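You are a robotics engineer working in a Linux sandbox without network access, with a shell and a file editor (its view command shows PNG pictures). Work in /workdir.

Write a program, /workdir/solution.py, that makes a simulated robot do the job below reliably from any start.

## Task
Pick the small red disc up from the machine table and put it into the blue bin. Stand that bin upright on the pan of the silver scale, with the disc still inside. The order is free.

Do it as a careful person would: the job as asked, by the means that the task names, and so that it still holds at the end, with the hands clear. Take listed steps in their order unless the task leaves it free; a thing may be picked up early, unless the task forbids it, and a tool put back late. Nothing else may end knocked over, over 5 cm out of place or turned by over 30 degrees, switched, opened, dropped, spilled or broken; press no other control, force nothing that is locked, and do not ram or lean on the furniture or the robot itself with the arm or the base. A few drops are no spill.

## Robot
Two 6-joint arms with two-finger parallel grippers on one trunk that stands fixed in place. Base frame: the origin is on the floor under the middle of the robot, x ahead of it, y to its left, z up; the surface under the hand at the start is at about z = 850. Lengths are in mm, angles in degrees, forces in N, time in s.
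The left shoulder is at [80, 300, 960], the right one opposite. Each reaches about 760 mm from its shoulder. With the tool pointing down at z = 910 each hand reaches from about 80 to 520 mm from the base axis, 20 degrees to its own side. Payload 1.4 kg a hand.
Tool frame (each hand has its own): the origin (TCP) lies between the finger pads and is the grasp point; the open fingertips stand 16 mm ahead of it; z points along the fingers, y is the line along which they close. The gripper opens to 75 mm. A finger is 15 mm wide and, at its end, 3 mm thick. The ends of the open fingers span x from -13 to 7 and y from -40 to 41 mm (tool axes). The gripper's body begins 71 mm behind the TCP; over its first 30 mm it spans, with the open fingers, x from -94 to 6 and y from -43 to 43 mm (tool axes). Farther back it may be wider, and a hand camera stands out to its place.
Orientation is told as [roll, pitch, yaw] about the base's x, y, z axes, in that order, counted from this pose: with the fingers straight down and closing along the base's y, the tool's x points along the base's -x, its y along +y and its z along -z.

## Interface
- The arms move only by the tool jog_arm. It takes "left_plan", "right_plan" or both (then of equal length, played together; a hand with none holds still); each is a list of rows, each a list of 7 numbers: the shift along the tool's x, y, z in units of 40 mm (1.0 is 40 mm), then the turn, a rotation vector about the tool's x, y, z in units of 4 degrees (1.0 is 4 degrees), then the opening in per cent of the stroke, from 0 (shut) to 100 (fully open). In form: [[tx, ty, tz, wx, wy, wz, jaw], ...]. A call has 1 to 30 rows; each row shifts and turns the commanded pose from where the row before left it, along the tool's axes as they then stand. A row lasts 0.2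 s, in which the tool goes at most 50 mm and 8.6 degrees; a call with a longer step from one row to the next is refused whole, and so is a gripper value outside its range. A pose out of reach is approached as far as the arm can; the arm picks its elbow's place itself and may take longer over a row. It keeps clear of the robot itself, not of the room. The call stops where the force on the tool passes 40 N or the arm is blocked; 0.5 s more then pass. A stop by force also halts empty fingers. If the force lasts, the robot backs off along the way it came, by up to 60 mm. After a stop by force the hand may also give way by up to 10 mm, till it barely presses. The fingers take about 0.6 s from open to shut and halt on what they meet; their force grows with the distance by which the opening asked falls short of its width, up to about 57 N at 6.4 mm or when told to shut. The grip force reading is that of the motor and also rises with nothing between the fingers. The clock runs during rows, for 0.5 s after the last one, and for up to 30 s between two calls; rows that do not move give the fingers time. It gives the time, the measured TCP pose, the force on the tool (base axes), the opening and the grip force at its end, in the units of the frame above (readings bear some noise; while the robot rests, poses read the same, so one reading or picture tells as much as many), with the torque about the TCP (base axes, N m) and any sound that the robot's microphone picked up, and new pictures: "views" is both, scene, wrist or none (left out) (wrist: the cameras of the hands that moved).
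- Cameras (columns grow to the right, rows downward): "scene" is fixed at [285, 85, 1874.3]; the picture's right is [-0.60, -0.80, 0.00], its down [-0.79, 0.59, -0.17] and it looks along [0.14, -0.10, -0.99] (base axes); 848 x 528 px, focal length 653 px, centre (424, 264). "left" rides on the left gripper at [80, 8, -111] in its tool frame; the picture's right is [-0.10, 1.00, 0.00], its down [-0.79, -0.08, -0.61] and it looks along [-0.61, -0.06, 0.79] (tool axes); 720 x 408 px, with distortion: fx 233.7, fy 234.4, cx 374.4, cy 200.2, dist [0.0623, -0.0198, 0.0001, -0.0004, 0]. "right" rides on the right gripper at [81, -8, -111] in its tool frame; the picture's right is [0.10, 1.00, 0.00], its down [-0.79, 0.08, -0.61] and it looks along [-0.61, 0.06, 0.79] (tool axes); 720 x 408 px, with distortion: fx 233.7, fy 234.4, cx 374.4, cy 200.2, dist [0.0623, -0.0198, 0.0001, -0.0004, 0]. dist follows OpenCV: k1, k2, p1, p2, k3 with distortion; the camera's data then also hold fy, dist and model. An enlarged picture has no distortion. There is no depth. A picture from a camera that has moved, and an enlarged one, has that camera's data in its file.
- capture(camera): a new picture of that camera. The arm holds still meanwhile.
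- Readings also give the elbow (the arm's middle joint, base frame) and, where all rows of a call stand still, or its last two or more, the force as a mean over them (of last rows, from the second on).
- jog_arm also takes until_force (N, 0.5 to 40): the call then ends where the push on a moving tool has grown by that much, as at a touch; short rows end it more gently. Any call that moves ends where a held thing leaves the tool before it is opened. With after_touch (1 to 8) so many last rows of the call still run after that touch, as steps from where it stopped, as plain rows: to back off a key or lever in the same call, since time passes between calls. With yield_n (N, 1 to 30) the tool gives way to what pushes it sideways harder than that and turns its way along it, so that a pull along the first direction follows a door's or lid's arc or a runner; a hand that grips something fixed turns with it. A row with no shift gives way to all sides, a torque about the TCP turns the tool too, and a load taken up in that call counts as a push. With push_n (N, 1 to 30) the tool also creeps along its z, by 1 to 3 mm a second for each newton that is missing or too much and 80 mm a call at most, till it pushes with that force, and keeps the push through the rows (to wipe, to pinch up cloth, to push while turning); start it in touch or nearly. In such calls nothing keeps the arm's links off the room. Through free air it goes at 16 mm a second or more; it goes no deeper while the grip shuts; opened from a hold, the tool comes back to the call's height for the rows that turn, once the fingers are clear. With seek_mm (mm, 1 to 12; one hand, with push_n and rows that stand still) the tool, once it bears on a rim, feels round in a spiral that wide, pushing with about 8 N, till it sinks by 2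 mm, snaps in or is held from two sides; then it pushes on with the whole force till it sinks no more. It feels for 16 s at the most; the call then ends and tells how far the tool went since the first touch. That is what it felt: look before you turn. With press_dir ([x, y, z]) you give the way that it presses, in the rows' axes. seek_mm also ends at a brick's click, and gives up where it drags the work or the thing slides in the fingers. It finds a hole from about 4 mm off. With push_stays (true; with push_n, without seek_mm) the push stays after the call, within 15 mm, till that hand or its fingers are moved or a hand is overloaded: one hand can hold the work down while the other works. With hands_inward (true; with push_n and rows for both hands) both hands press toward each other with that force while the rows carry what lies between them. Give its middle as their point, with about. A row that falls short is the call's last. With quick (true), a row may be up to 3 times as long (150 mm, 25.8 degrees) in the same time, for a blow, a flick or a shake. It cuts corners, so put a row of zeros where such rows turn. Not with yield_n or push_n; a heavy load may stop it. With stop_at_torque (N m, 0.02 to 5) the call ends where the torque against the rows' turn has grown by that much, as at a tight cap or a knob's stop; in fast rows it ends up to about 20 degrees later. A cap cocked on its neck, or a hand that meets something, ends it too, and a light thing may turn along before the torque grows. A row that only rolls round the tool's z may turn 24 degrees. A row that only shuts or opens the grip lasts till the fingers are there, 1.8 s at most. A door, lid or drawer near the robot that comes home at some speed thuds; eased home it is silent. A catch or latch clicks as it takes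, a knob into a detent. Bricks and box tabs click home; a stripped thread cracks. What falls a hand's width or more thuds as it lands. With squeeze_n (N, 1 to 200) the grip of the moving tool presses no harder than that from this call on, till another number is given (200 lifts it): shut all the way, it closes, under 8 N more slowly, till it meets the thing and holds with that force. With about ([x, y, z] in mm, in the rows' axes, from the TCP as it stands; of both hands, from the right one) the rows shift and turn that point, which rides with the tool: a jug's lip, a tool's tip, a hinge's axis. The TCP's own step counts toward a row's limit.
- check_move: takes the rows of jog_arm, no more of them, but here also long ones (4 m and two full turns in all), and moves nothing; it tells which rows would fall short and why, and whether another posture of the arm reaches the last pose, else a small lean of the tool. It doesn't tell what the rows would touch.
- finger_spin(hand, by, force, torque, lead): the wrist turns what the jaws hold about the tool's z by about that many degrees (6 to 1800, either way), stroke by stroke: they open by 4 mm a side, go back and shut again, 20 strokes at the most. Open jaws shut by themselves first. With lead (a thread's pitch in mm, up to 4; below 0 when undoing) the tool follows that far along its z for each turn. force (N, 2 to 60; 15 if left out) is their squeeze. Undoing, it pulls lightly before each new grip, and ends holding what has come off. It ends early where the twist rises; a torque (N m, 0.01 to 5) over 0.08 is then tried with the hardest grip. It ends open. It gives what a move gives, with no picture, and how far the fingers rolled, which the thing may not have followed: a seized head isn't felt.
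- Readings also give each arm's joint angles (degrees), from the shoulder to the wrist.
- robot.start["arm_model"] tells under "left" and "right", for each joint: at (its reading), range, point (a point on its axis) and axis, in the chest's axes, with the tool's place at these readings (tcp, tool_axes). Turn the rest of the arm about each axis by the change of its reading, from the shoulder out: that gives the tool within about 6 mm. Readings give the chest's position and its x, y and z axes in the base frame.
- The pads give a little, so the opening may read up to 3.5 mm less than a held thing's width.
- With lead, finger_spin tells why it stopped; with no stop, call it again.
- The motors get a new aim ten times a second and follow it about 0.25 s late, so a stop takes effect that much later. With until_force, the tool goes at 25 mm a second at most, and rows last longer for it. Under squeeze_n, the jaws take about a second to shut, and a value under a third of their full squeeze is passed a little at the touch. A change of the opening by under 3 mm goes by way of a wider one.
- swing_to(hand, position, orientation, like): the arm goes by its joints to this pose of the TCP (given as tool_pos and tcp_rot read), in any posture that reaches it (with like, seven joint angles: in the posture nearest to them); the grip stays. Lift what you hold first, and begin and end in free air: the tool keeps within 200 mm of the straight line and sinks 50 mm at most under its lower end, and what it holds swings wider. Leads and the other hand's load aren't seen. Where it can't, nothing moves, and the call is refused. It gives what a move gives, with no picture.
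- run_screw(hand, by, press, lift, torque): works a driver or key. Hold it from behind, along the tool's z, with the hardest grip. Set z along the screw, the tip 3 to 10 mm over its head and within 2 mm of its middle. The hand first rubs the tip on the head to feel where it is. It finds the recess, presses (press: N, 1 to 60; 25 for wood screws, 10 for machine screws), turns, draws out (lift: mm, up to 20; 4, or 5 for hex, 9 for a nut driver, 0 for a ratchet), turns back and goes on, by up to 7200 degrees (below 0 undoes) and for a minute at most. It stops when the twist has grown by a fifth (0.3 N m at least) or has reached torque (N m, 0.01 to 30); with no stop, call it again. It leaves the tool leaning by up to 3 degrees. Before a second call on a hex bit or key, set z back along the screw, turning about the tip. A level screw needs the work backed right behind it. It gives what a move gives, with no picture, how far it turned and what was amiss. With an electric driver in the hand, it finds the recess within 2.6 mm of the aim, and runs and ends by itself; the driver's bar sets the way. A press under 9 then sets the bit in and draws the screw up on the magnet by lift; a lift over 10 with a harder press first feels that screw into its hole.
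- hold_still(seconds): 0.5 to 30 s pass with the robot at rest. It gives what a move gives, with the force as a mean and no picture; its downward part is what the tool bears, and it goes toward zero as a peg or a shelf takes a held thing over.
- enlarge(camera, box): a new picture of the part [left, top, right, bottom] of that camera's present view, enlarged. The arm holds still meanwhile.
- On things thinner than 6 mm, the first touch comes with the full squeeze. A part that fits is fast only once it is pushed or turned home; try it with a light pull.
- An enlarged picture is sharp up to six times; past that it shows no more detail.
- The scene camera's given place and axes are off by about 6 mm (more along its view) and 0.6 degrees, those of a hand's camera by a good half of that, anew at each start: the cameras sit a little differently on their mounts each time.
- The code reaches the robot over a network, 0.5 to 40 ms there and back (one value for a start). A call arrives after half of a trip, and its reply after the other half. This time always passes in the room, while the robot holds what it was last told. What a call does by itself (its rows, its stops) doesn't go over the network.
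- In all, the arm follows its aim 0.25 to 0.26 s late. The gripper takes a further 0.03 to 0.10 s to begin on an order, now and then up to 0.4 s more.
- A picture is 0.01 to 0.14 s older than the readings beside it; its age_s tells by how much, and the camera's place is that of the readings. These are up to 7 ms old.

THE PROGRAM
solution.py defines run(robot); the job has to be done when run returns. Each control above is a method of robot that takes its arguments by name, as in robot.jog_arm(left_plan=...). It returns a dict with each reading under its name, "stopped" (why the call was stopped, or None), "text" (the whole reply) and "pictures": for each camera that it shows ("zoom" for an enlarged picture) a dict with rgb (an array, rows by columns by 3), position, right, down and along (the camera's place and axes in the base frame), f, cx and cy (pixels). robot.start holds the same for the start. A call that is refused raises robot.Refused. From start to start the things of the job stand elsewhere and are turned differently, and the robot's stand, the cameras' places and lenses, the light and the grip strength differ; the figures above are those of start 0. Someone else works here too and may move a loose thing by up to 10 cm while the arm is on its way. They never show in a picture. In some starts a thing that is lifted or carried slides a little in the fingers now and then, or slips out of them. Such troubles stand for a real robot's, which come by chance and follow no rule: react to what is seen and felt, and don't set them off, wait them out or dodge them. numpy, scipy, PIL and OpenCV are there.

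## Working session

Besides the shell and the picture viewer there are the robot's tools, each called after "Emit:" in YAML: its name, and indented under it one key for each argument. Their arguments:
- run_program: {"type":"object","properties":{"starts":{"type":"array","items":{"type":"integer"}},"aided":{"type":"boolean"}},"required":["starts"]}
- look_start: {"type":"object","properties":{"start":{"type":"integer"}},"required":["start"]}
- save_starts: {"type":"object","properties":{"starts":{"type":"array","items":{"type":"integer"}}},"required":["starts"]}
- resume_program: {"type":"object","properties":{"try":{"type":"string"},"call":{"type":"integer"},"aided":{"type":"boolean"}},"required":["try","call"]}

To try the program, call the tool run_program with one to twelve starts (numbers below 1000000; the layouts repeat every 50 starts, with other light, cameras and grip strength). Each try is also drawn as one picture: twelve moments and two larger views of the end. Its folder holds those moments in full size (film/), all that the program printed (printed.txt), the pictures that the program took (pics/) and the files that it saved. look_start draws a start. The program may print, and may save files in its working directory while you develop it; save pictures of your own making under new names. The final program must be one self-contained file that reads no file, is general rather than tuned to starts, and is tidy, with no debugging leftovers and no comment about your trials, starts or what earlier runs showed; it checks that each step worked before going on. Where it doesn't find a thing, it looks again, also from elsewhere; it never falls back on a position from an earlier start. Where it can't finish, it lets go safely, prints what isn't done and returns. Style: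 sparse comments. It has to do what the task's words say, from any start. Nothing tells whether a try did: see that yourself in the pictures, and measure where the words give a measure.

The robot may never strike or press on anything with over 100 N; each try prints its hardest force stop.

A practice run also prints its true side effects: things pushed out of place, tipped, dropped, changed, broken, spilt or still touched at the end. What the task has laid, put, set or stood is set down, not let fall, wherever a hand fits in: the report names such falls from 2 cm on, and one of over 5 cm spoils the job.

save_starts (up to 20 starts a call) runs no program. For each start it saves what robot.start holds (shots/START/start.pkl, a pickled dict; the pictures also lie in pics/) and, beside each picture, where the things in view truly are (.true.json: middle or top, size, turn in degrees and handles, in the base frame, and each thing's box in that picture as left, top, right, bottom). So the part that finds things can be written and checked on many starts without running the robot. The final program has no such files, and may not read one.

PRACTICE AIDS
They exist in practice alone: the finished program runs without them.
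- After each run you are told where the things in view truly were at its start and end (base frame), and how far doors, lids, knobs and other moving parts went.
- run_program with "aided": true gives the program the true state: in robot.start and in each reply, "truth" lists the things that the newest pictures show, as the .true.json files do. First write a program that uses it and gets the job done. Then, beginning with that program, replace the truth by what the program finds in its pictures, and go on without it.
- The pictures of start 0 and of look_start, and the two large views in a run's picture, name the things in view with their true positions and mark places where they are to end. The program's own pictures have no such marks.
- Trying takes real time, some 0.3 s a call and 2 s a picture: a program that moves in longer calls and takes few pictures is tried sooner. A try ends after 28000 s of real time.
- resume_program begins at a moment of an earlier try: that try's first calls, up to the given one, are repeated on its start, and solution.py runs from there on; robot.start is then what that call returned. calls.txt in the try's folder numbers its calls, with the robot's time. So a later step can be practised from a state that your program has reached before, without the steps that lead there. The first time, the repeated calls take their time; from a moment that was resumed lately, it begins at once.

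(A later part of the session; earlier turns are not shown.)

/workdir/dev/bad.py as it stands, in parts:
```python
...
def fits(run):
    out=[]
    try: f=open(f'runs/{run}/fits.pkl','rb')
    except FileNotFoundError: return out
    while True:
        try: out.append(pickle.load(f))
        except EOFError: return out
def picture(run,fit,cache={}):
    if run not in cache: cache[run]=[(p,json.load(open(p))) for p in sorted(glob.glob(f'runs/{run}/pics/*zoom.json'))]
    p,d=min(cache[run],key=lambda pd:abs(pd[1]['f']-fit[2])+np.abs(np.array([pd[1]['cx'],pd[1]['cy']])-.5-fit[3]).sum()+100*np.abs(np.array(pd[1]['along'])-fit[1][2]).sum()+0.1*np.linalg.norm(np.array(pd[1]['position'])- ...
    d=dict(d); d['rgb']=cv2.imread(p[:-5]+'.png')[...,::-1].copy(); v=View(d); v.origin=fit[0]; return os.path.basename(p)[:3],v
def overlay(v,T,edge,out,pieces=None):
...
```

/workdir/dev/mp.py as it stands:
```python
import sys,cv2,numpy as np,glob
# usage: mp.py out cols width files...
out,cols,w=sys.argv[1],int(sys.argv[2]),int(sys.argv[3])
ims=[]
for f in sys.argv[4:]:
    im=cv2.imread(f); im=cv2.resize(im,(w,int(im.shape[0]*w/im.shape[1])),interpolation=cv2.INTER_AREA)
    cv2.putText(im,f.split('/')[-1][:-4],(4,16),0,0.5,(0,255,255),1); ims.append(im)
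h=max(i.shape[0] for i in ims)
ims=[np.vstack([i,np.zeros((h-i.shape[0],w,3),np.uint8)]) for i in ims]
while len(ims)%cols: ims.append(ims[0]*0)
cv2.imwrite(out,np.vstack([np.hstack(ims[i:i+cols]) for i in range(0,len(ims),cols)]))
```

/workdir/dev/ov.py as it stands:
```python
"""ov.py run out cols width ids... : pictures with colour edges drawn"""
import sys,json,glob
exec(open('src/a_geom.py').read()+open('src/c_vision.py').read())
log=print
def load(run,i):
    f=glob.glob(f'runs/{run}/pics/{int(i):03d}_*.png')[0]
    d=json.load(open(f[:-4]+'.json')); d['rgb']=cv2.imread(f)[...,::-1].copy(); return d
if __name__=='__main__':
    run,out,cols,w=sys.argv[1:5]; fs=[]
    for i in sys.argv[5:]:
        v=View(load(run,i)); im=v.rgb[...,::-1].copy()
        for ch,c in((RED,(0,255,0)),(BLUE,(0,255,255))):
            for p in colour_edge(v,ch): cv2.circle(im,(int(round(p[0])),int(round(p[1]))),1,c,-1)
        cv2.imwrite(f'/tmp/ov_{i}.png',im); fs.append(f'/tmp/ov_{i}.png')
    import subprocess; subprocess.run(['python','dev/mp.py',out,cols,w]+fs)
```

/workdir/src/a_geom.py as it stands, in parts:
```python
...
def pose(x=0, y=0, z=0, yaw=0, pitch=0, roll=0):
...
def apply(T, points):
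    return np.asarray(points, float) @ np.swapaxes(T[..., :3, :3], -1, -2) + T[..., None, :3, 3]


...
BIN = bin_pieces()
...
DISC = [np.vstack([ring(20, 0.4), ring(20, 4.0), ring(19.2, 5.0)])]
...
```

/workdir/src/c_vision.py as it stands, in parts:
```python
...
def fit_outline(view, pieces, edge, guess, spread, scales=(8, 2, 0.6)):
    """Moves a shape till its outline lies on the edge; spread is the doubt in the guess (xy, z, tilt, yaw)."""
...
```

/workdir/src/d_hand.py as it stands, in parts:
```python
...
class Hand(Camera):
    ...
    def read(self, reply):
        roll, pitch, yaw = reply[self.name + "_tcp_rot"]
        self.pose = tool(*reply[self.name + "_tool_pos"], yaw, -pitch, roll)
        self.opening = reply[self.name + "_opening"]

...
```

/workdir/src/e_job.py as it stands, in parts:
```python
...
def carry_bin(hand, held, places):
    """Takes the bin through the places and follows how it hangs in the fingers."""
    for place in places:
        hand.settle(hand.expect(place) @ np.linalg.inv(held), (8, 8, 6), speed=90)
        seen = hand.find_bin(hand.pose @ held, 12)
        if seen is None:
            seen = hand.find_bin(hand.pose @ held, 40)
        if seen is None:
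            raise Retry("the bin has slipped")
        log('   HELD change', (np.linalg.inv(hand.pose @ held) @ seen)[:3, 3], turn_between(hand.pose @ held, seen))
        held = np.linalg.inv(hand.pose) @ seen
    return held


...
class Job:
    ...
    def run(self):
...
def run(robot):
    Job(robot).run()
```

View /tmp/a.png

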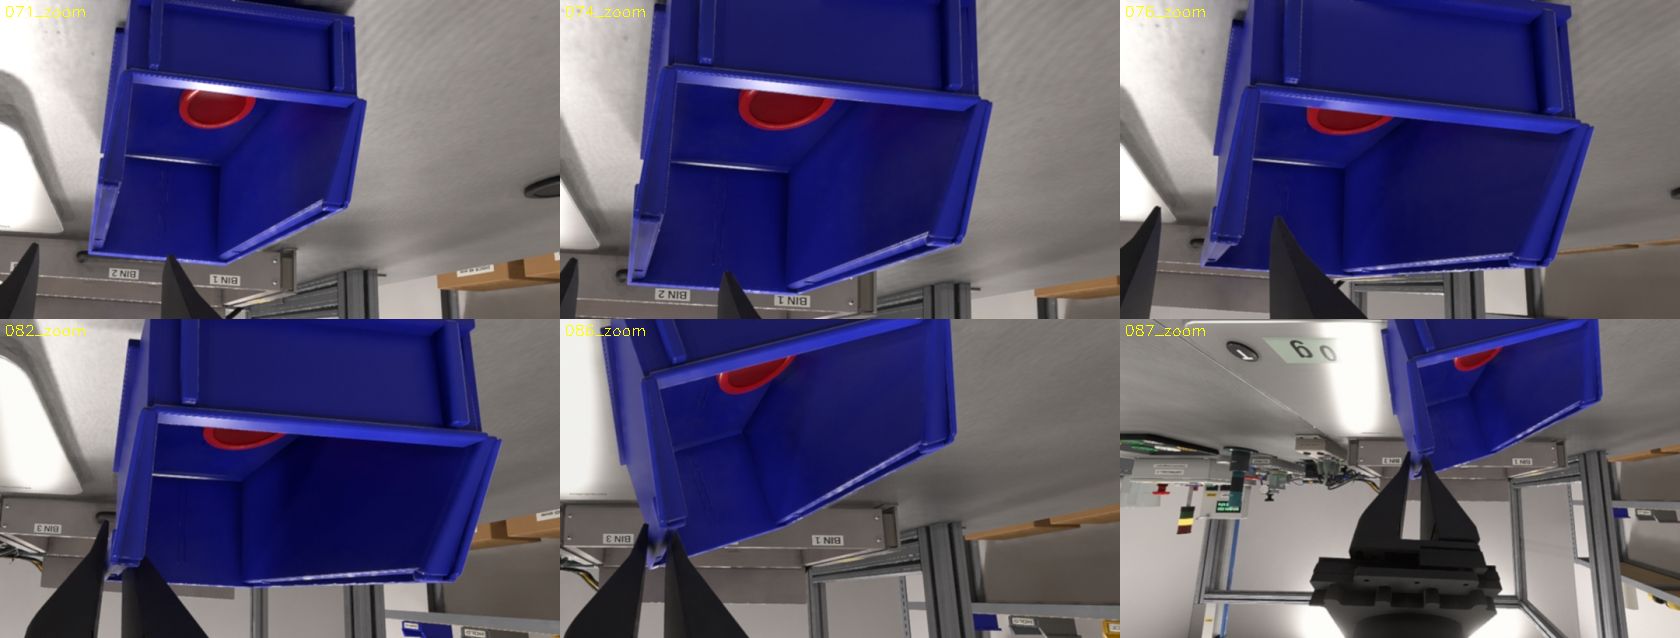

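View /workdir/runs/012_start7/film.png

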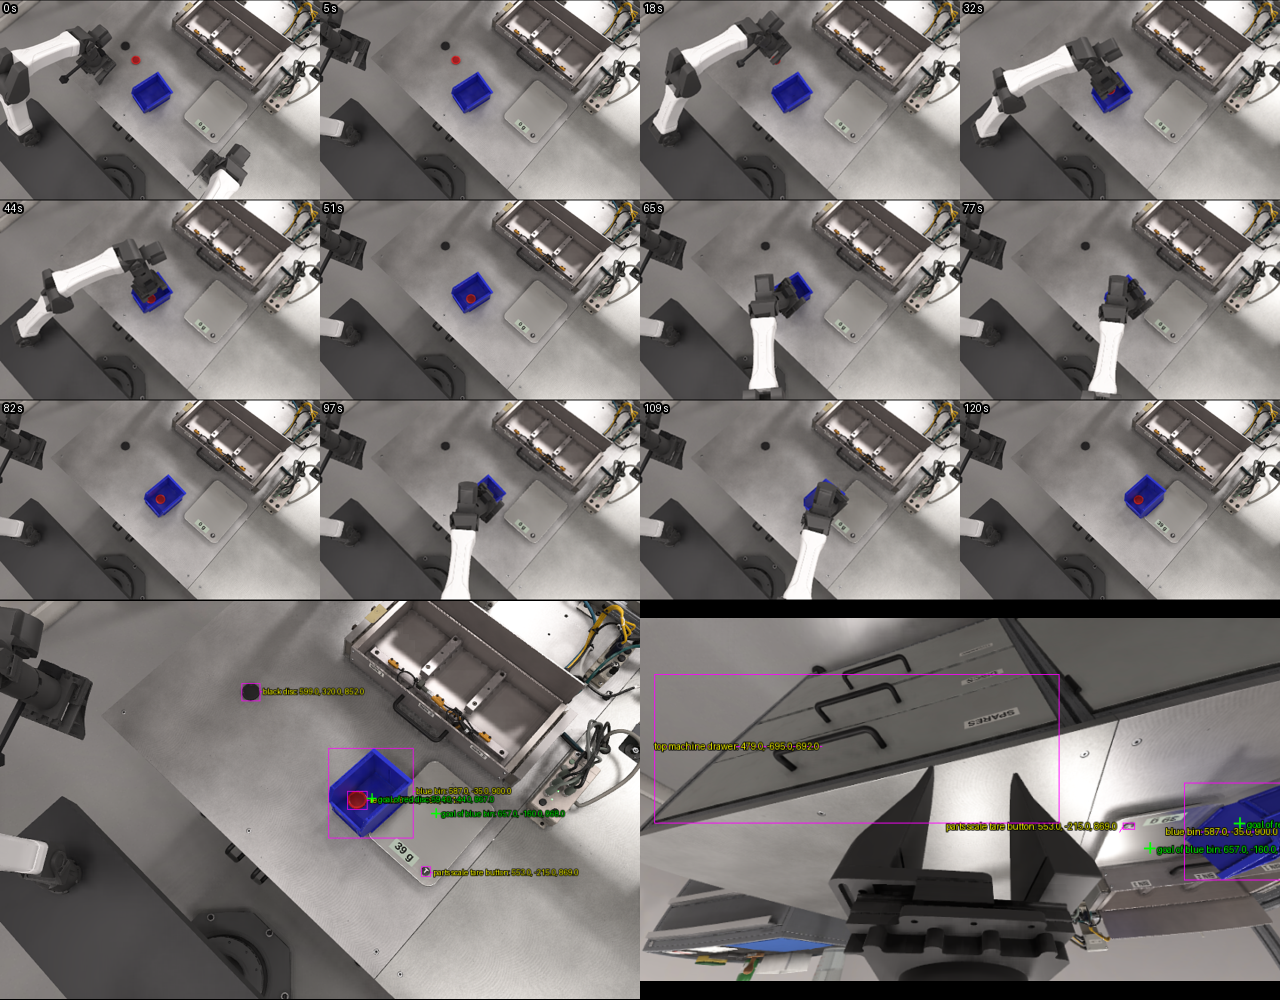

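```bash
cd /workdir; for r in runs/01[012]_*; do echo $r; grep -h "HELD\|RETRY\|STEP\|out of reach" $r/log.txt | cut -c1-90 | awk '{printf "%s |", $0} END {print ""}' | sed 's/   HELD change//g; s/  */ /g'; done
```

```text
runs/010_start11
STEP disc left 0.5 |RETRY the fingertips did not come down beside the disc |STEP disc left 0.5 |RETRY the fingertips did not come down beside the disc |STEP disc left 0.5 |RETRY the fingertips did not come down beside the disc |STEP disc left 0.5 |RETRY the fingertips did not come down beside the disc |STEP disc left 0.5 |STEP bin right 0.0 | [0.6 0.1 0.1] [-0.2 -0.1 0.1] | [-0.2 -0.0 0.3] [-0.0 0.2 0.1] | [ 0.0 -0.0 -0.1] [-0.1 -0.1 0.1] |
runs/010_start23
STEP disc left 0.4 |RETRY the disc is no longer where it was |STEP disc left 2.1 |STEP bin right 1.0 | [-1.3 0.7 0.6] [-2.8 -0.9 0.1] | [-0.3 0.5 -0.5] [-0.4 -0.1 -0.2] | [ 0.3 -0.1 -0.1] [-0.0 0.1 0.0] |
runs/011_start0
STEP disc left 3.0 |RETRY the left hand was stopped: stopped in row 12 (left hand): the held thing left the to |STEP disc right 6.5 |RETRY the bin is no longer where it was |STEP bin left 1.6 | [ 2.3 -0.1 0.6] [-0.2 -0.2 0.5] | [-0.3 0.3 -0.2] [ 0.0 0.1 -0.0] | [ 0.3 -0.3 -0.0] [0.1 0.0 0.0] | [-0.4 -2.9 -5.7] [-2.6 -0.4 -0.4] |STEP disc left 0.7 |STEP bin right 0.3 |RETRY the bin has slipped |STEP bin right 0.1 | [-1.3 -0.5 -0.7] [-0.1 -0.0 0.4] | [-0.1 0.0 0.4] [-0.1 0.2 0.0] | [-0.1 0.1 -0.4] [ 0.1 0.1 -0.0] | [-1.1 -1.2 -1.3] [1.4 1.1 0.4] | [ 0.6 -0.6 -1.0] [ 2.4 -0.1 -0.3] | [-0.3 0.1 0.1] [ 0.1 -0.1 -0.0] |
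runs/011_start1
STEP bin left 1.0 | [-0.7 -1.0 -0.3] [-0.2 0.2 -0.2] | [-0.3 -2.4 -1.6] [ 0.3 -2.3 0.2] | [0.3 0.5 1.2] [2.9 0.6 1.2] |STEP disc left 1.1 |STEP bin right 0.2 | [-1.3 0.1 1.2] [-2.0 -1.4 -0.6] | [-0.5 0.1 0.3] [-0.1 -0.0 0.1] | [ 0.4 0.0 -0.3] [-0.3 -0.1 -0.0] | [-2.1 3.8 -2.2] [-2.1 -0.4 0.7] | [-0.0 -0.4 0.4] [-0.1 0.1 0.0] |
runs/011_start2
STEP disc left 1.3 |STEP bin right 0.4 |RETRY the bin is no longer where it was |STEP bin right 0.5 | [-0.2 0.9 2.1] [-2.2 0.6 -0.2] | [ 0.2 -0.0 -0.8] [-0.1 0.1 0.0] | [ 0.2 -0.1 0.4] [-0.1 -0.0 0.1] | [ 0.0 0.3 -0.2] [ 0.0 -0.2 -0.3] | [ 0.2 -0.0 -0.2] [-0.0 -0.0 0.2] | [ 0.2 0.1 -0.1] [-0.0 -0.0 -0.0] | [-0.1 -0.4 -0.2] [-0.1 0.1 -0.0] |
runs/011_start3
STEP disc left 4.7 |STEP bin right 1.3 | [ 1.2 -0.5 -0.4] [0.1 0.4 0.2] | [0.1 0.5 0.4] [ 0.1 0.3 -0.2] | [-0.1 -0.6 -0.2] [-0.0 0.2 0.1] | [-0.6 0.4 -0.4] [ 0.0 0.0 -0.1] | [0.6 0.1 0.2] [-0.3 -0.2 -0.2] | [-0.1 0.3 0.0] [0.2 0.0 0.1] |
runs/011_start4
STEP disc right 0.9 |STEP bin right 0.3 | [ 0.3 -0.5 0.1] [-0.3 0.5 -0.1] | [ 0.5 -0.0 -0.3] [0.1 0.1 0.0] | [ 0.2 -0.2 0.3] [ 0.5 0.1 -0.1] | [ 0.0 -0.3 -0.8] [-0.1 -0.0 -0.0] | [-0.4 -0.0 0.4] [ 0.1 0.1 -0.1] | [ 0.2 0.1 -0.2] [0.0 0.0 0.0] |
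runs/011_start6
STEP disc right 0.8 |RETRY the disc is no longer where it was |STEP disc right 1.6 |RETRY the disc is no longer where it was |STEP disc right 0.5 |STEP bin right 0.5 |RETRY the bin is no longer where it was |STEP bin right 0.5 |RETRY the bin has slipped |STEP bin right 0.5 | [-1.4 -1.4 0.3] [-0.1 -0.9 3.0] | [-1.9 -0.1 1.2] [1.0 0.9 0.5] | [ 1.0 0.1 -1.0] [-0.3 -0.1 -0.3] | [-0.2 -0.9 0.0] [ 0.2 0.8 -0.3] | [-0.4 0.0 0.3] [0.1 0.1 0.3] |
runs/012_start10
STEP bin left 1.8 | [-4.7 0.9 -0.3] [ 0.5 0.1 -0.5] | [-0.1 0.4 0.1] [-0.2 0.6 0.0] | [0.4 0.0 0.5] [ 1.1 -0.1 0.7] |STEP disc left 1.3 |STEP bin right 0.2 | [2.4 0.5 0.7] [-1.0 -0.6 0.3] | [-0.2 -0.1 0.1] [-0.7 -0.1 -0.2] | [-0.2 0.3 0.2] [-0.2 0.1 -0.1] | [-0.2 -0.3 -0.2] [-0.2 -0.0 0.1] | [-0.0 -0.3 -0.1] [ 0.0 0.1 -0.0] |
runs/012_start12
STEP disc left 2.0 |STEP bin right 0.8 | [-1.0 1.8 0.1] [-2.6 -1.7 0.3] | [ 0.1 0.0 -0.1] [-0.4 -0.1 -0.1] | [-0.4 0.5 -0.3] [-0.0 -0.1 -0.0] | [0.3 0.2 0.3] [-0.2 0.0 -0.1] | [ 0.2 -0.0 -0.2] [-0.0 -0.0 0.0] | [-0.1 -0.3 -0.3] [ 0.0 -0.0 -0.0] |
runs/012_start13
STEP bin left 9.3 | [ 2.1 2.2 -1.8] [ 1.4 -2.0 -0.5] | [ 9.5 6.0 -0.9] [-2.2 -0.9 -5.3] | [0.3 0.8 0.1] [-0.0 -0.1 -0.3] |STEP disc left 4.1 |STEP bin right 1.1 | [-1.0 -0.6 1.3] [-1.4 -0.5 -2.4] | [ 0.6 -0.3 -0.2] [ 0.1 -0.2 -0.5] | [ 0.3 0.1 -0.1] [-0.9 0.2 -0.1] | [ 0.7 2.3 -3.2] [-0.8 -2.7 0.3] | [-0.0 -0.2 -0.3] [-0.1 -0.2 -0.4] | [-0.0 3.0 -1.5] [-0.5 -2.1 -0.3] |
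runs/012_start14
STEP disc left 0.4 |STEP bin right 0.6 | [-1.1 -0.2 -0.1] [-2.1 -1.5 1.0] | [-2.2 3.8 -5.4] [-2.4 -2.3 -0.6] | [ 0.2 -0.1 -0.0] [-0.3 -0.0 0.1] | [0.1 0.4 0.1] [-0.1 -0.0 0.0] | [ 0.1 -0.2 0.2] [ 0.0 -0.0 0.0] |
runs/012_start15
STEP disc left 1.2 |STEP bin right 0.2 | [0.3 1.7 1.5] [-1.8 -1.4 -0.4] | [ 0.7 -0.1 0.5] [-0.5 -0.3 -0.5] | [-0.5 0.2 -0.2] [-0.3 0.1 0.6] | [-0.0 0.1 -0.2] [-0.0 0.1 -0.0] | [ 1.0 0.2 -0.3] [-0.9 0.3 0.0] | [-0.2 -0.5 0.3] [-0.4 0.2 0.2] |
runs/012_start7
STEP disc left 1.2 |STEP bin right 0.7 | [-6.7 -1.0 1.3] [-0.7 0.5 1.1] |RETRY the right hand holds nothing |STEP bin right 0.7 | [-1.3 1.6 2.0] [-2.6 0.1 -0.8] | right t 114.8 4 cmd [568.0 -77.5 932.7 -10.8 47.5 7.9] err [ 9.0 5.7 23.3 -3.0 2.7 |RETRY the bin has slipped |
runs/012_start8
STEP disc left 1.0 |STEP bin right 0.4 | [ 13.0 1.3 -32.1] [1.6 2.1 1.3] | [ 13.3 -1.3 -20.9] [ 0.4 -0.6 -1.2] | [-0.4 -0.3 0.3] [ 0.0 -0.2 -0.2] | [-0.1 -0.0 -0.3] [-0.0 -0.1 0.1] | [-0.2 -0.1 0.2] [ 0.0 -0.3 -0.2] | [-0.4 0.0 -0.3] [-0.2 -0.3 -0.0] | [-0.2 -0.2 0.0] [-0.2 -0.3 -0.0] |STEP bin right 0.3 | [1.0 0.0 0.4] [ 0.1 0.1 -0.5] | [ 0.4 -0.2 0.1] [-0.1 0.1 0.0] |
runs/012_start9
STEP disc left 1.8 |STEP bin right 1.1 | [-0.9 3.5 3.5] [-3.9 -2.0 -0.2] | [-0.2 2.1 -1.4] [-1.4 -0.3 -0.3] | [-0.0 0.2 -0.0] [-0.4 -0.0 -0.4] | [ 0.1 0.4 -0.1] [ 0.0 -0.1 0.1] | [-0.4 -0.5 -0.2] [ 0.2 -0.0 0.2] | [0.1 0.7 0.1] [-0.1 -0.0 -0.2] |
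```

```bash
cd /workdir; sed -n '/STEP bin/,$p' runs/012_start8/log.txt | cut -c1-190; cat > dev/show.py <<'E'
"""show.py out run cols width kind from to: overlays of fits"""
import sys
a=sys.argv[1:]; sys.argv=sys.argv[:1]
exec(open('dev/bad.py').read())
fs=[]
F=[f for f in fits(a[1]) if (f[7] if len(f)>7 else 'bin')==a[4]]
for i,fit in list(enumerate(F))[int(a[5]):int(a[6])]:
    n,v=picture(a[1],fit); o=f'/tmp/{i}_{n}_{fit[6]:.2f}.png'; overlay(v,fit[5],fit[4],o,DISC if a[4]=='disc' else BIN); fs.append(o)
subprocess.run(['python','dev/mp.py',a[0],a[2],a[3]]+fs)
E
python dev/show.py /tmp/a.png 012_start8 3 560 bin 4 13
```

```text
STEP bin right 0.4
   right t 76.2 18 cmd [466.8 -22.2 973.4  57.4  30.0   0.0] err [ 0.7 -2.6  2.5 -0.6  0.5 -0.2] m49 F [-5.4, -3.2, -2.5] op 56.0 0.1  
lens right [-1.1  1.3 -0.9]
bin right [530.5 -26.3 861.4] [ 2.1 -3.1] 146.6 0.86 502
   offset [ 7.5 -3.8 11.4] [ 2.1 -3.1 -0.7]
   right t 78.2 3 cmd [475.1 -19.6 955.7  57.6  33.5  -1.7] err [ 0.5 -0.4 -3.7 -0.3 -0.7  0.2] m67 F [2.9, 1.8, 1.1] op 56.0 0.1  
bin right [529.5 -27.9 862.6] [ 2.2 -3.0] 146.5 0.83 409
   right t 80.2 4 cmd [486.6  -4.2 925.4  57.4  33.5  -1.5] err [-1.7 -3.8  3.4  0.3  0.0 -0.2] m65 F [-5.8, -4.7, -1.4] op 56.0 0.1  
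   right t 81.1 2 cmd [488.1  -0.8 922.4  57.4  33.5  -1.5] err [-2.6 -3.5  1.8  0.2 -0.1 -0.1] m64 F [-4.8, -5.2, -0.5] op 56.0 0.0  
bin right [527.2 -27.5 860.8] [ 2.3 -3.0] 146.5 0.76 429
   TAKE miss 1.4 [-1.3 -0.4  0.4]
   right t 83.2 4 cmd [488.1  -0.8 922.4  57.4  33.5  -1.5] err [-1.1 -2.3  3.0  0.0  0.2 -0.0] m64 F [-4.1, -2.9, -0.7] op 9.2 51.8  
   right t 84.5 4 cmd [490.1  -1.7 967.7  57.6  33.6  -1.8] err [-1.7 -2.1 -2.4 -0.3 -0.3  0.4] m43 F [-7.9, -4.7, -5.1] op 10.3 52.0  
bin right [518.2 -21.3 868.3] [ 3.7 -0.5] 147.8 0.50 205
   HELD change [ 13.0   1.3 -32.1] [1.6 2.1 1.3]
   right t 87.2 5 cmd [439.2  -4.7 998.5  58.1  33.4  -5.0] err [ 0.8 -0.5 -8.5 -0.2 -1.2  0.7] m67 F [6.2, 3.8, 1.5] op 10.2 52.1  
   right t 88.2 2 cmd [ 438.5   -4.3 1006.1   58.1   33.4   -5.0] err [ -1.2  -1.6 -13.1  -0.3  -1.6   1.0] m63 F [-0.7, -1.5, -3.1] op 10.2 52.1  
bin right [458.6 -19.2 876.4] [ 1.6 -2.2] 145.7 0.64 226
   HELD change [ 13.3  -1.3 -20.9] [ 0.4 -0.6 -1.2]
   right t 91.3 6 cmd [ 450.2  -81.0 1019.6   63.5   32.6   -5.0] err [-0.0  1.9 -7.6 -0.6 -0.8  0.6] m66 F [2.0, 1.7, -0.2] op 10.2 51.9  
   right t 92.3 2 cmd [ 450.2  -82.8 1026.4   63.5   32.6   -5.0] err [ -1.9  -0.3 -11.1  -0.8  -1.3   1.0] m62 F [1.2, 0.1, -1.8] op 10.2 51.7  
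bin right [470.7 -95.4 899.0] [ 1.3 -2.0] 150.4 0.67 232
   HELD change [-0.4 -0.3  0.3] [ 0.0 -0.2 -0.2]
   right t 94.4 5 cmd [ 451.0 -148.8 1019.2   67.9   32.4   -5.1] err [ 0.1  2.2 -5.9 -0.8 -1.0  0.8] m59 F [3.1, 2.3, 1.3] op 10.2 52.2  
   right t 95.4 2 cmd [ 450.9 -150.8 1024.5   67.9   32.4   -5.1] err [ -1.8   0.4 -10.4  -1.0  -1.3   1.4] m56 F [0.5, 0.8, -2.0] op 10.2 51.6  
bin right [ 471.8 -161.2  897.5] [ 1.4 -1.6] 154.8 0.66 231
   HELD change [-0.1 -0.0 -0.3] [-0.0 -0.1  0.1]
   right t 97.5 5 cmd [ 452.1 -216.5 1019.4   72.1   32.2   -5.3] err [-0.0  0.9 -4.5 -0.6 -0.7  0.8] m45 F [3.7, 1.2, 1.2] op 10.2 52.5  
bin right [ 477.3 -224.3  898.8] [ 1.7 -2.6] 158.8 0.67 234
   HELD change [-0.2 -0.1  0.2] [ 0.0 -0.3 -0.2]
   right t 99.6 5 cmd [ 453.7 -284.2 1019.2   76.5   31.9   -5.2] err [-2.4 -0.4 -1.6 -0.7 -0.7  0.3] m25 F [-7.8, 3.0, -6.6] op 10.2 52.0  
bin right [ 478.0 -292.4  901.3] [ 1.3 -3.0] 162.9 0.67 232
   HELD change [-0.4  0.0 -0.3] [-0.2 -0.3 -0.0]
   right t 101.3 3 cmd [ 479.7 -284.9 1019.7   76.3   32.0   -4.9] err [-2.3 -0.4 -1.2 -0.3 -0.5  0.3] m19 F [-6.2, 1.9, -4.8] op 10.2 52.2  
bin right [ 504.1 -292.1  902.2] [ 1.5 -3.1] 163.2 0.67 232
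   HELD change [-0.2 -0.2  0.0] [-0.2 -0.3 -0.0]
scale []
   right t 104.9 2 cmd [ 480.1 -285.4 1013.8   76.1   32.1   -4.4] err [-1.2 -0.6  1.9 -0.1 -0.6 -0.4] m21 F [0.8, 0.6, 0.2] op 10.2 52.1  
   right t 106.3 4 cmd [ 480.1 -285.4  995.8   76.1   32.1   -4.4] err [-1.6 -0.4  1.9 -0.3 -0.6  0.0] m30 F [5.0, -0.6, 5.8] op 10.3 51.8  
   right t 107.2 2 cmd [ 480.1 -285.4  990.8   76.1   32.1   -4.4] err [-2.3 -0.4  5.9 -0.0 -0.5 -0.5] m32 F [3.4, 0.6, 6.9] op 10.3 52.3  
   right t 108.2 2 cmd [ 480.1 -285.4  985.8   76.1   32.1   -4.4] err [-3.0 -0.1 10.5  0.3 -0.4 -1.0] m35 F [3.1, 0.3, 6.7] op 10.3 51.8  
   right t 109.1 2 cmd [ 480.1 -285.4  980.8   76.1   32.1   -4.4] err [-3.7  1.4 13.8  0.5  0.1 -1.1] m37 F [2.3, 0.1, 7.4] op 10.3 52.3  
   SET [-3.7  1.4 -1.2]
   right t 111.1 4 cmd [ 480.1 -285.4  980.8   76.1   32.1   -4.4] err [-4.4  1.6 14.6  0.4  0.1 -1.0] m37 F [-1.4, 0.2, -0.4] op 55.7 0.0  
   right t 112.7 5 cmd [ 469.0 -312.7 1027.2   76.1   32.1   -4.4] err [-2.3  1.1  1.9  0.1 -0.4 -0.7] m10 F [-4.3, 1.5, -3.3] op 55.7 0.1  
   right t 117.9 23 cmd [ 270.0 -440.0 1000.0  -20.0   10.0   -0.0] err [ 3.1  0.9 -1.4  0.8  0.1  0.2] m33 F [1.4, -0.3, 1.4] op 55.7 0.0  
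scale [('0.41', array([ 499.0, -285.3,    0.1])), ('0.43', array([ 499.1, -285.7,   -0.3]))]
search scene [ 480.9 -265.3  866.6] [ 2.2 -0.2] ['165 0.95', '-16 0.82', '165 0.95', '-16 0.82', '-16 0.82', '165 0.94'] 476
   upright 0.84
disc scene [ 505.7 -266.9  849.3] [-2.1 -2.3  0.0] 0.98 109
SURVEY bin [ 480.4 -267.3  868.0] 164.8 0.0 disc [ 502.2 -265.3  871.0] [array([446.1, 191.2])] off pan 26.3
STEP bin right 0.3
   right t 129.4 20 cmd [ 430.0 -282.1  996.4   75.0   22.9   -2.6] err [-0.2 -3.0  0.5 -0.4 -0.4 -0.3] m29 F [-2.4, -0.7, -0.4] op 55.7 0.1  
bin right [ 494.4 -283.3  874.7] [ 0.1 -3.4] 164.3 0.86 444
   offset [ 14.0 -16.0   6.7] [ 0.1 -3.4 -0.4]
   right t 131.3 3 cmd [ 439.3 -283.3  971.3   75.6   21.0   -3.5] err [ 1.0 -0.0  5.1  0.0  0.6 -0.7] m40 F [3.0, -0.8, 3.6] op 55.7 0.1  
bin right [ 493.3 -283.6  873.9] [ 0.1 -3.4] 164.2 0.83 421
   right t 133.0 4 cmd [ 443.8 -270.8  935.1   75.5   21.0   -3.5] err [ 0.9 -0.6  5.6  0.6  0.6 -0.9] m57 F [0.0, -1.8, 0.6] op 55.7 0.1  
bin right [ 491.4 -282.8  874.3] [ 0.2 -3.4] 164.2 0.82 462
   right t 134.3 2 cmd [ 441.4 -269.6  930.4   75.5   21.0   -3.5] err [ 0.8  0.2  3.2  0.5  0.6 -0.5] m60 F [0.7, 0.2, 0.9] op 55.7 0.1  
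   TAKE miss 2.0 [ 0.1 -0.7 -1.9]
   right t 136.0 4 cmd [ 441.4 -269.6  930.4   75.5   21.0   -3.5] err [ 0.2 -0.4  1.9  0.2  0.4 -0.3] m60 F [-1.4, -0.6, 1.0] op 8.9 51.9  
   right t 137.2 3 cmd [ 444.6 -270.6  956.6   75.8   21.4   -3.8] err [-3.7 -0.1 -4.3 -0.3 -0.2  0.6] m48 F [-1.7, -0.1, -2.3] op 8.9 51.3  
bin right [ 489.1 -283.3  894.2] [ 0.2 -2.7] 163.8 0.76 421
   HELD change [1.0 0.0 0.4] [ 0.1  0.1 -0.5]
   right t 138.9 3 cmd [ 464.2 -289.5  956.2   76.3   21.2   -3.9] err [-4.1  1.0 -1.2 -0.6 -0.3  0.3] m43 F [-6.9, 1.5, -3.3] op 8.9 52.6  
bin right [ 508.3 -301.2  897.2] [-0.2 -3.0] 163.8 0.75 417
   HELD change [ 0.4 -0.2  0.1] [-0.1  0.1  0.0]
scale []
   right t 142.3 2 cmd [ 464.4 -289.8  950.1   76.3   21.3   -4.0] err [-2.3  0.4  2.4 -0.2 -0.2 -0.0] m45 F [5.3, 0.8, 2.7] op 8.9 51.8  
   right t 143.6 4 cmd [ 464.4 -289.8  932.1   76.3   21.3   -4.0] err [-1.9  0.6  2.9 -0.2 -0.2 -0.0] m53 F [-1.0, 0.8, 1.6] op 8.9 52.3  
   right t 144.6 2 cmd [ 464.4 -289.8  927.1   76.3   21.3   -4.0] err [-1.5  0.1  5.0 -0.1 -0.0 -0.2] m56 F [1.3, 1.1, 3.5] op 8.9 52.2  
   right t 145.5 2 cmd [ 464.4 -289.8  922.1   76.3   21.3   -4.0] err [-1.4  0.3  9.8 -0.1 -0.0 -0.2] m58 F [3.6, -0.6, 5.9] op 8.9 52.2  
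   right t 146.4 2 cmd [ 464.4 -289.8  917.1   76.3   21.3   -4.0] err [-1.3  0.3 14.1 -0.0  0.1 -0.5] m60 F [5.3, 0.5, 8.9] op 8.9 52.4  
   SET [-1.3  0.3 -0.9]
   right t 148.6 4 cmd [ 464.4 -289.8  917.1   76.3   21.3   -4.0] err [-1.7  0.8 15.2 -0.0  0.1 -0.4] m60 F [-1.7, -0.6, -0.7] op 55.5 0.0  
   right t 150.2 5 cmd [ 456.0 -308.3  968.2   76.3   21.3   -4.0] err [-1.0  1.2 -7.4 -0.6 -0.6  1.0] m36 F [-0.1, 1.1, -2.3] op 55.5 0.0  
   right t 155.0 21 cmd [ 270.0 -440.0 1000.0  -20.0   10.0   -0.0] err [ 3.2  0.0 -0.3  0.8  0.2  0.3] m33 F [2.1, -0.8, 0.3] op 55.5 0.0  
scale [('0.42', array([ 499.9, -287.6,   -0.9])), ('0.42', array([ 499.8, -287.5,   -1.0]))]
search scene [ 500.2 -281.9  867.6] [ 2.1 -0.3] ['165 0.94', '-15 0.81', '165 0.94', '-15 0.81', '-15 0.81', '165 0.94'] 466
   upright 0.81
disc scene [ 525.6 -283.6  848.2] [-2.2 -1.9  0.0] 0.99 109
SURVEY bin [ 499.8 -283.9  868.0] 164.9 0.0 disc [ 521.5 -281.6  871.0] [array([446.2, 191.4])] off pan 3.7
```

View /tmp/a.png

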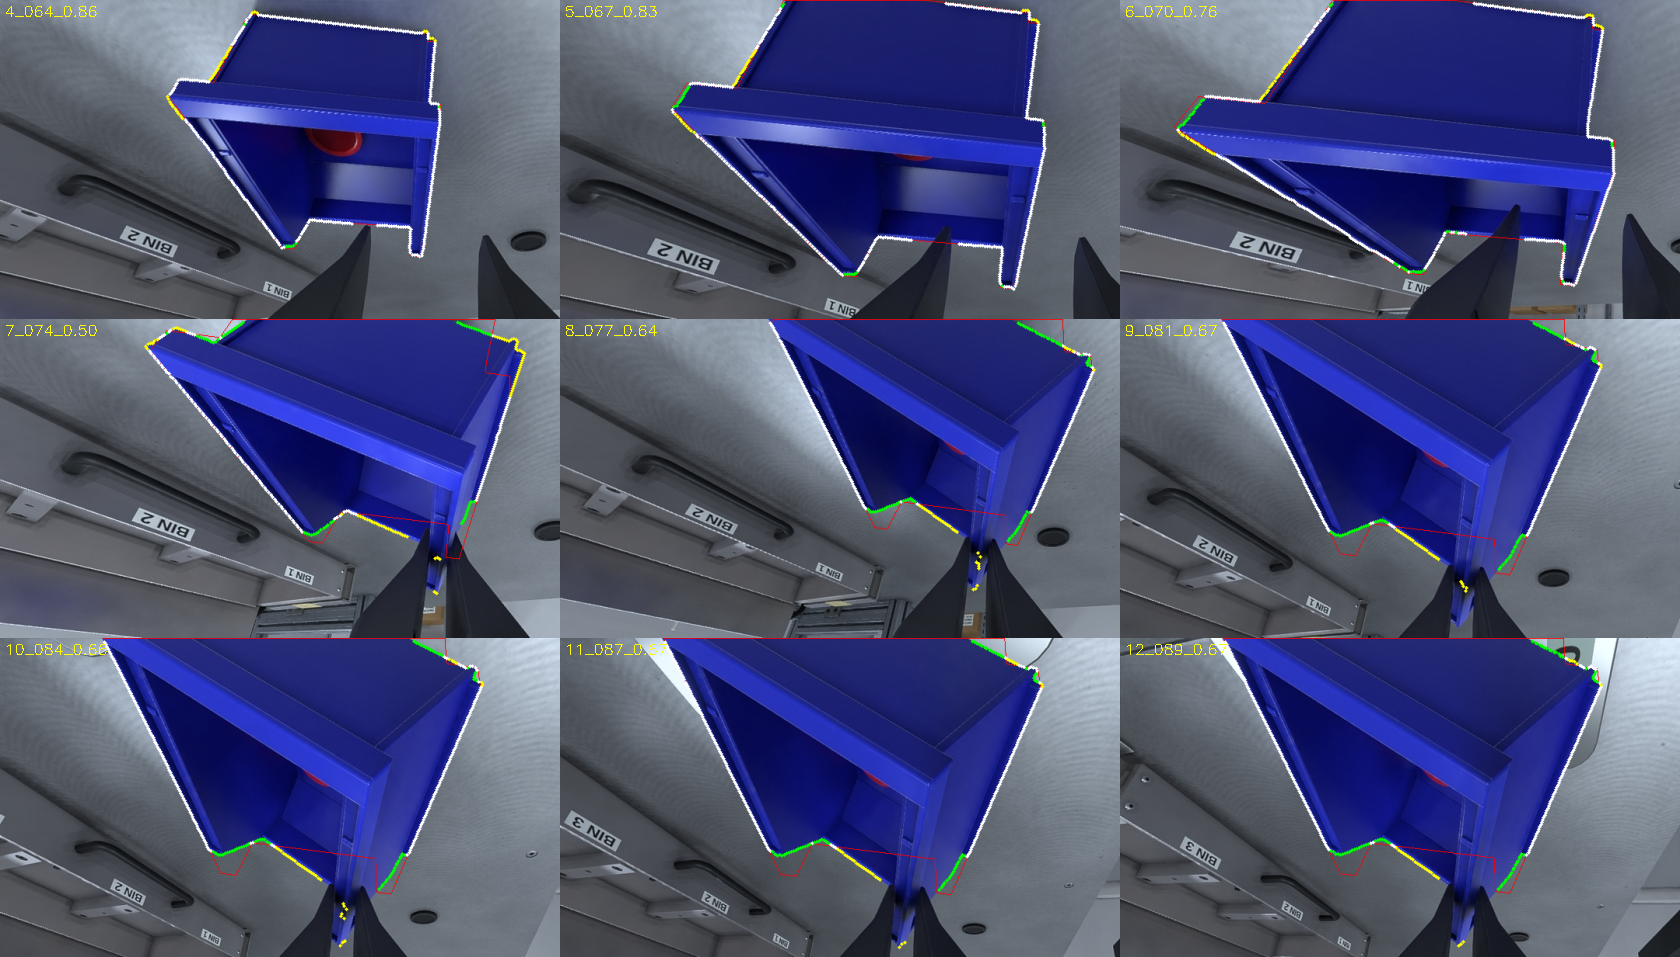

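```bash
cd /workdir; cat dev/ov.py | head -30; cat > /tmp/f.py <<'E'
import sys
sys.argv=sys.argv[:1]
exec(open('dev/bad.py').read())
np.set_printoptions(suppress=True,precision=1,linewidth=200)
fs=[]
for run,idx in (('012_start8',(6,7,8,9)),('012_start7',(10,11,12,13))):
  F=[f for f in fits(run) if f[7]=='bin']
  base=None
  for i in idx:
    fit=F[i]; n,v=picture(run,fit)
    cam=np.eye(4); cam[:3,:3]=v.axes.T; cam[:3,3]=v.origin
    if base is None: base=np.linalg.inv(cam)@fit[5]
    g=cam@base
    best=None
    for wall in ((47.5,0,70),(-47.5,0,70),(0,62,70)):
      for a in (0,15,30,45):
        R=pose(*wall)@(pose(pitch=-a*np.sign(wall[0])) if wall[0] else pose(roll=a))@np.linalg.inv(pose(*wall))
        f=fit_outline(v,BIN,fit[4],g@R,(10,10,10,10),(8,3,0.8))
        if best is None or f.match>best.match: best=f
    D=np.linalg.inv(g)@best.pose
    print(run,i,n,'%.2f'%best.match,'rot in bin frame',Rotation.from_matrix(D[:3,:3]).as_rotvec(degrees=True),'wall shifts',[apply(D,[w])[0]-w for w in ((47.5,0,70),(-47.5,0,70),(0,62,70))])
    o=f'/tmp/{run}_{i}.png'; overlay(v,best.pose,fit[4],o); fs.append(o)
subprocess.run(['python','dev/mp.py','/tmp/a.png','4','470']+fs)
E
python /tmp/f.py
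```

```text
"""ov.py run out cols width ids... : pictures with colour edges drawn"""
import sys,json,glob
exec(open('src/a_geom.py').read()+open('src/c_vision.py').read())
log=print
def load(run,i):
    f=glob.glob(f'runs/{run}/pics/{int(i):03d}_*.png')[0]
    d=json.load(open(f[:-4]+'.json')); d['rgb']=cv2.imread(f)[...,::-1].copy(); return d
if __name__=='__main__':
    run,out,cols,w=sys.argv[1:5]; fs=[]
    for i in sys.argv[5:]:
        v=View(load(run,i)); im=v.rgb[...,::-1].copy()
        for ch,c in((RED,(0,255,0)),(BLUE,(0,255,255))):
            for p in colour_edge(v,ch): cv2.circle(im,(int(round(p[0])),int(round(p[1]))),1,c,-1)
        cv2.imwrite(f'/tmp/ov_{i}.png',im); fs.append(f'/tmp/ov_{i}.png')
    import subprocess; subprocess.run(['python','dev/mp.py',out,cols,w]+fs)
012_start8 6 070 0.81 rot in bin frame [0.1 0.1 0.1] wall shifts [array([ 0.1, -0. , -0.1]), array([ 0.1, -0.1, -0. ]), array([ 0. , -0.1,  0.1])]
012_start8 7 074 0.86 rot in bin frame [  0.9 -22.5   0.8] wall shifts [array([-3.7,  1.4, -5.7]), array([  3.5,   0.3, -42. ]), array([ -1.1,   0.8, -23.2])]
012_start8 8 077 0.91 rot in bin frame [ -0.6 -35.    0.4] wall shifts [array([ -2.9,  -0.6, -17.1]), array([ 14.3,  -1.5, -71.5]), array([  5.4,  -1. , -45. ])]
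012_start8 9 081 0.92 rot in bin frame [ -0.7 -34.8   0.3] wall shifts [array([ -2.7,  -0.5, -17.1]), array([ 14.3,  -1.2, -71.3]), array([  5.7,  -0.9, -45. ])]
012_start7 10 076 0.50 rot in bin frame [-0.5 -0.4  4. ] wall shifts [array([-2.1,  4.9,  0.4]), array([-1.8, -1.8, -0.2]), array([-6.3,  1.4, -0.4])]
012_start7 11 082 0.60 rot in bin frame [ 0.  -2.6 -0.8] wall shifts [array([-2.2, -4.9,  7.2]), array([-2.1, -3.5,  2.9]), array([-1.3, -4.2,  5.1])]
012_start7 12 086 0.74 rot in bin frame [  0.6 -20.   -1. ] wall shifts [array([  1.7,  -1.7, -10.7]), array([  7.4,   0.2, -43.1]), array([  5.5,  -0.8, -26. ])]
012_start7 13 087 0.79 rot in bin frame [  0.6 -19.9  -1.4] wall shifts [array([  1.3,  -1.5, -10.8]), array([  7. ,   0.9, -43. ]), array([  5.5,  -0.3, -26. ])]
```

View /tmp/a.png

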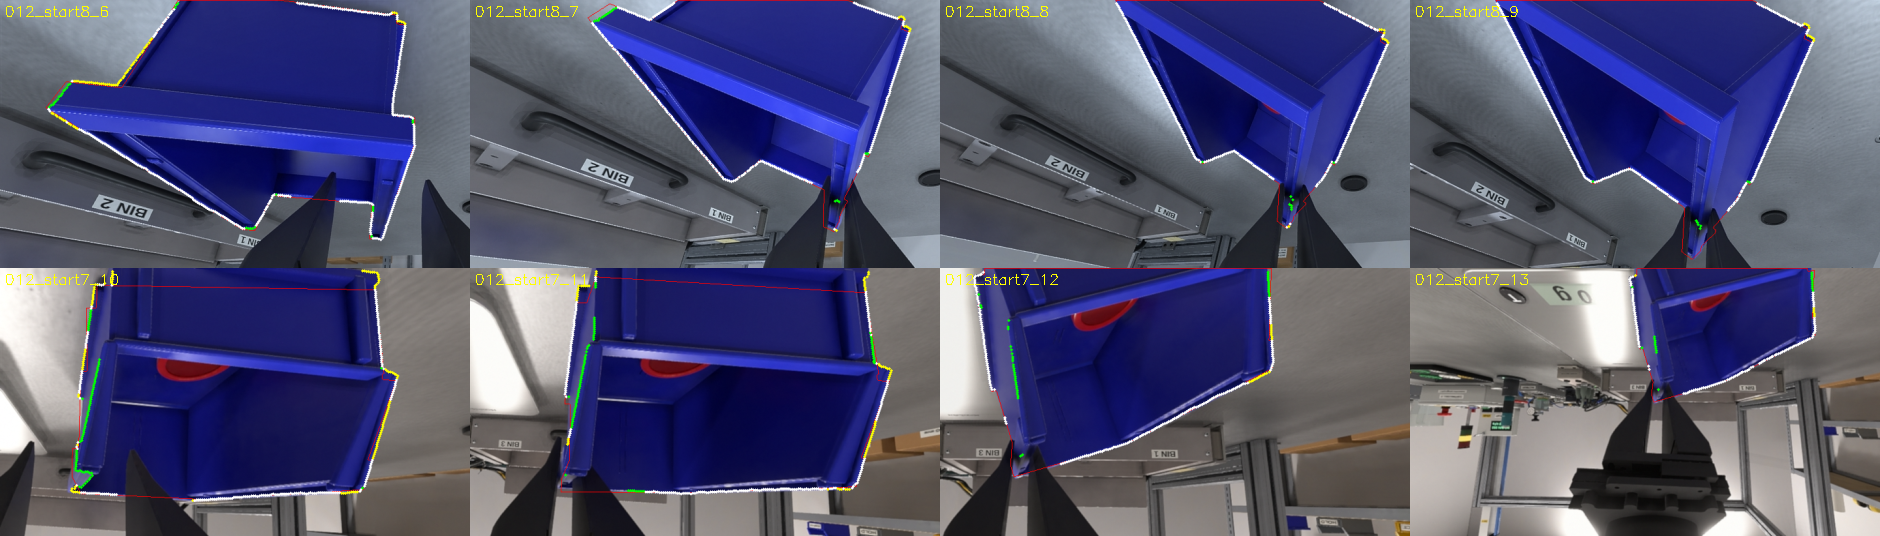

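```bash
cd /workdir; cat > /tmp/g.py <<'E'
import sys
sys.argv=sys.argv[:1]
exec(open('dev/bad.py').read())
np.set_printoptions(suppress=True,precision=1,linewidth=200)
rows=[]
for r in sorted(glob.glob('runs/01[012]_*')):
    run=os.path.basename(r)
    for i,f in enumerate(fits(run)):
        if (f[7] if len(f)>7 else 'bin')!='bin': continue
        c=apply(np.linalg.inv(f[5]),[f[0]])[0]
        rows.append((run,i,f[6],c,len(f[4])))
print(len(rows))
az=np.array([np.degrees(np.arctan2(r[3][0],-r[3][1])) for r in rows]); m=np.array([r[2] for r in rows])
for a in range(-180,180,20):
    s=(az>=a)&(az<a+20)
    if s.any(): print(a,s.sum(),np.percentile(m[s],[10,50,90])*100)
sel=[r for r,a in zip(rows,az) if abs(a)<60 and r[4]>300]
sel=sel[::max(1,len(sel)//6)][:6]
fs=[]
for run,i,mm,c,n in sel:
    fit=fits(run)[i]; n,v=picture(run,fit); o=f'/tmp/{run[4:]}_{n}_{mm:.2f}.png'; overlay(v,fit[5],fit[4],o); fs.append(o); print(o,c)
subprocess.run(['python','dev/mp.py','/tmp/a.png','2','900']+fs)
E
python /tmp/g.py
```

```text
228
-180 8 [79.2 81.3 85.5]
-160 15 [72.2 75.3 84.2]
-100 27 [60.3 68.2 81.7]
-80 2 [14.  37.5 61. ]
-40 2 [48.5 52.1 55.7]
-20 43 [43.9 65.4 73.3]
0 9 [22.6 68.3 78.9]
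20 32 [51.9 70.6 75.2]
60 8 [65.6 78.2 92.3]
80 20 [62.6 69.8 84.2]
100 13 [64.7 65.9 73.1]
120 13 [62.  65.4 72.7]
140 10 [59.5 72.9 85.2]
160 26 [64.6 76.5 85.2]
/tmp/start0_171_0.62.png [ -44.8 -146.6  173.9]
/tmp/start2_090_0.70.png [  57.8 -131.6   90.4]
/tmp/start3_074_0.65.png [ -41.8 -130.4   85. ]
/tmp/start6_127_0.51.png [ -40.5 -113.4  139.1]
/tmp/start13_110_0.59.png [  52.8 -139.2   75.5]
/tmp/start15_059_0.73.png [  64.2 -119.3  113.1]
```

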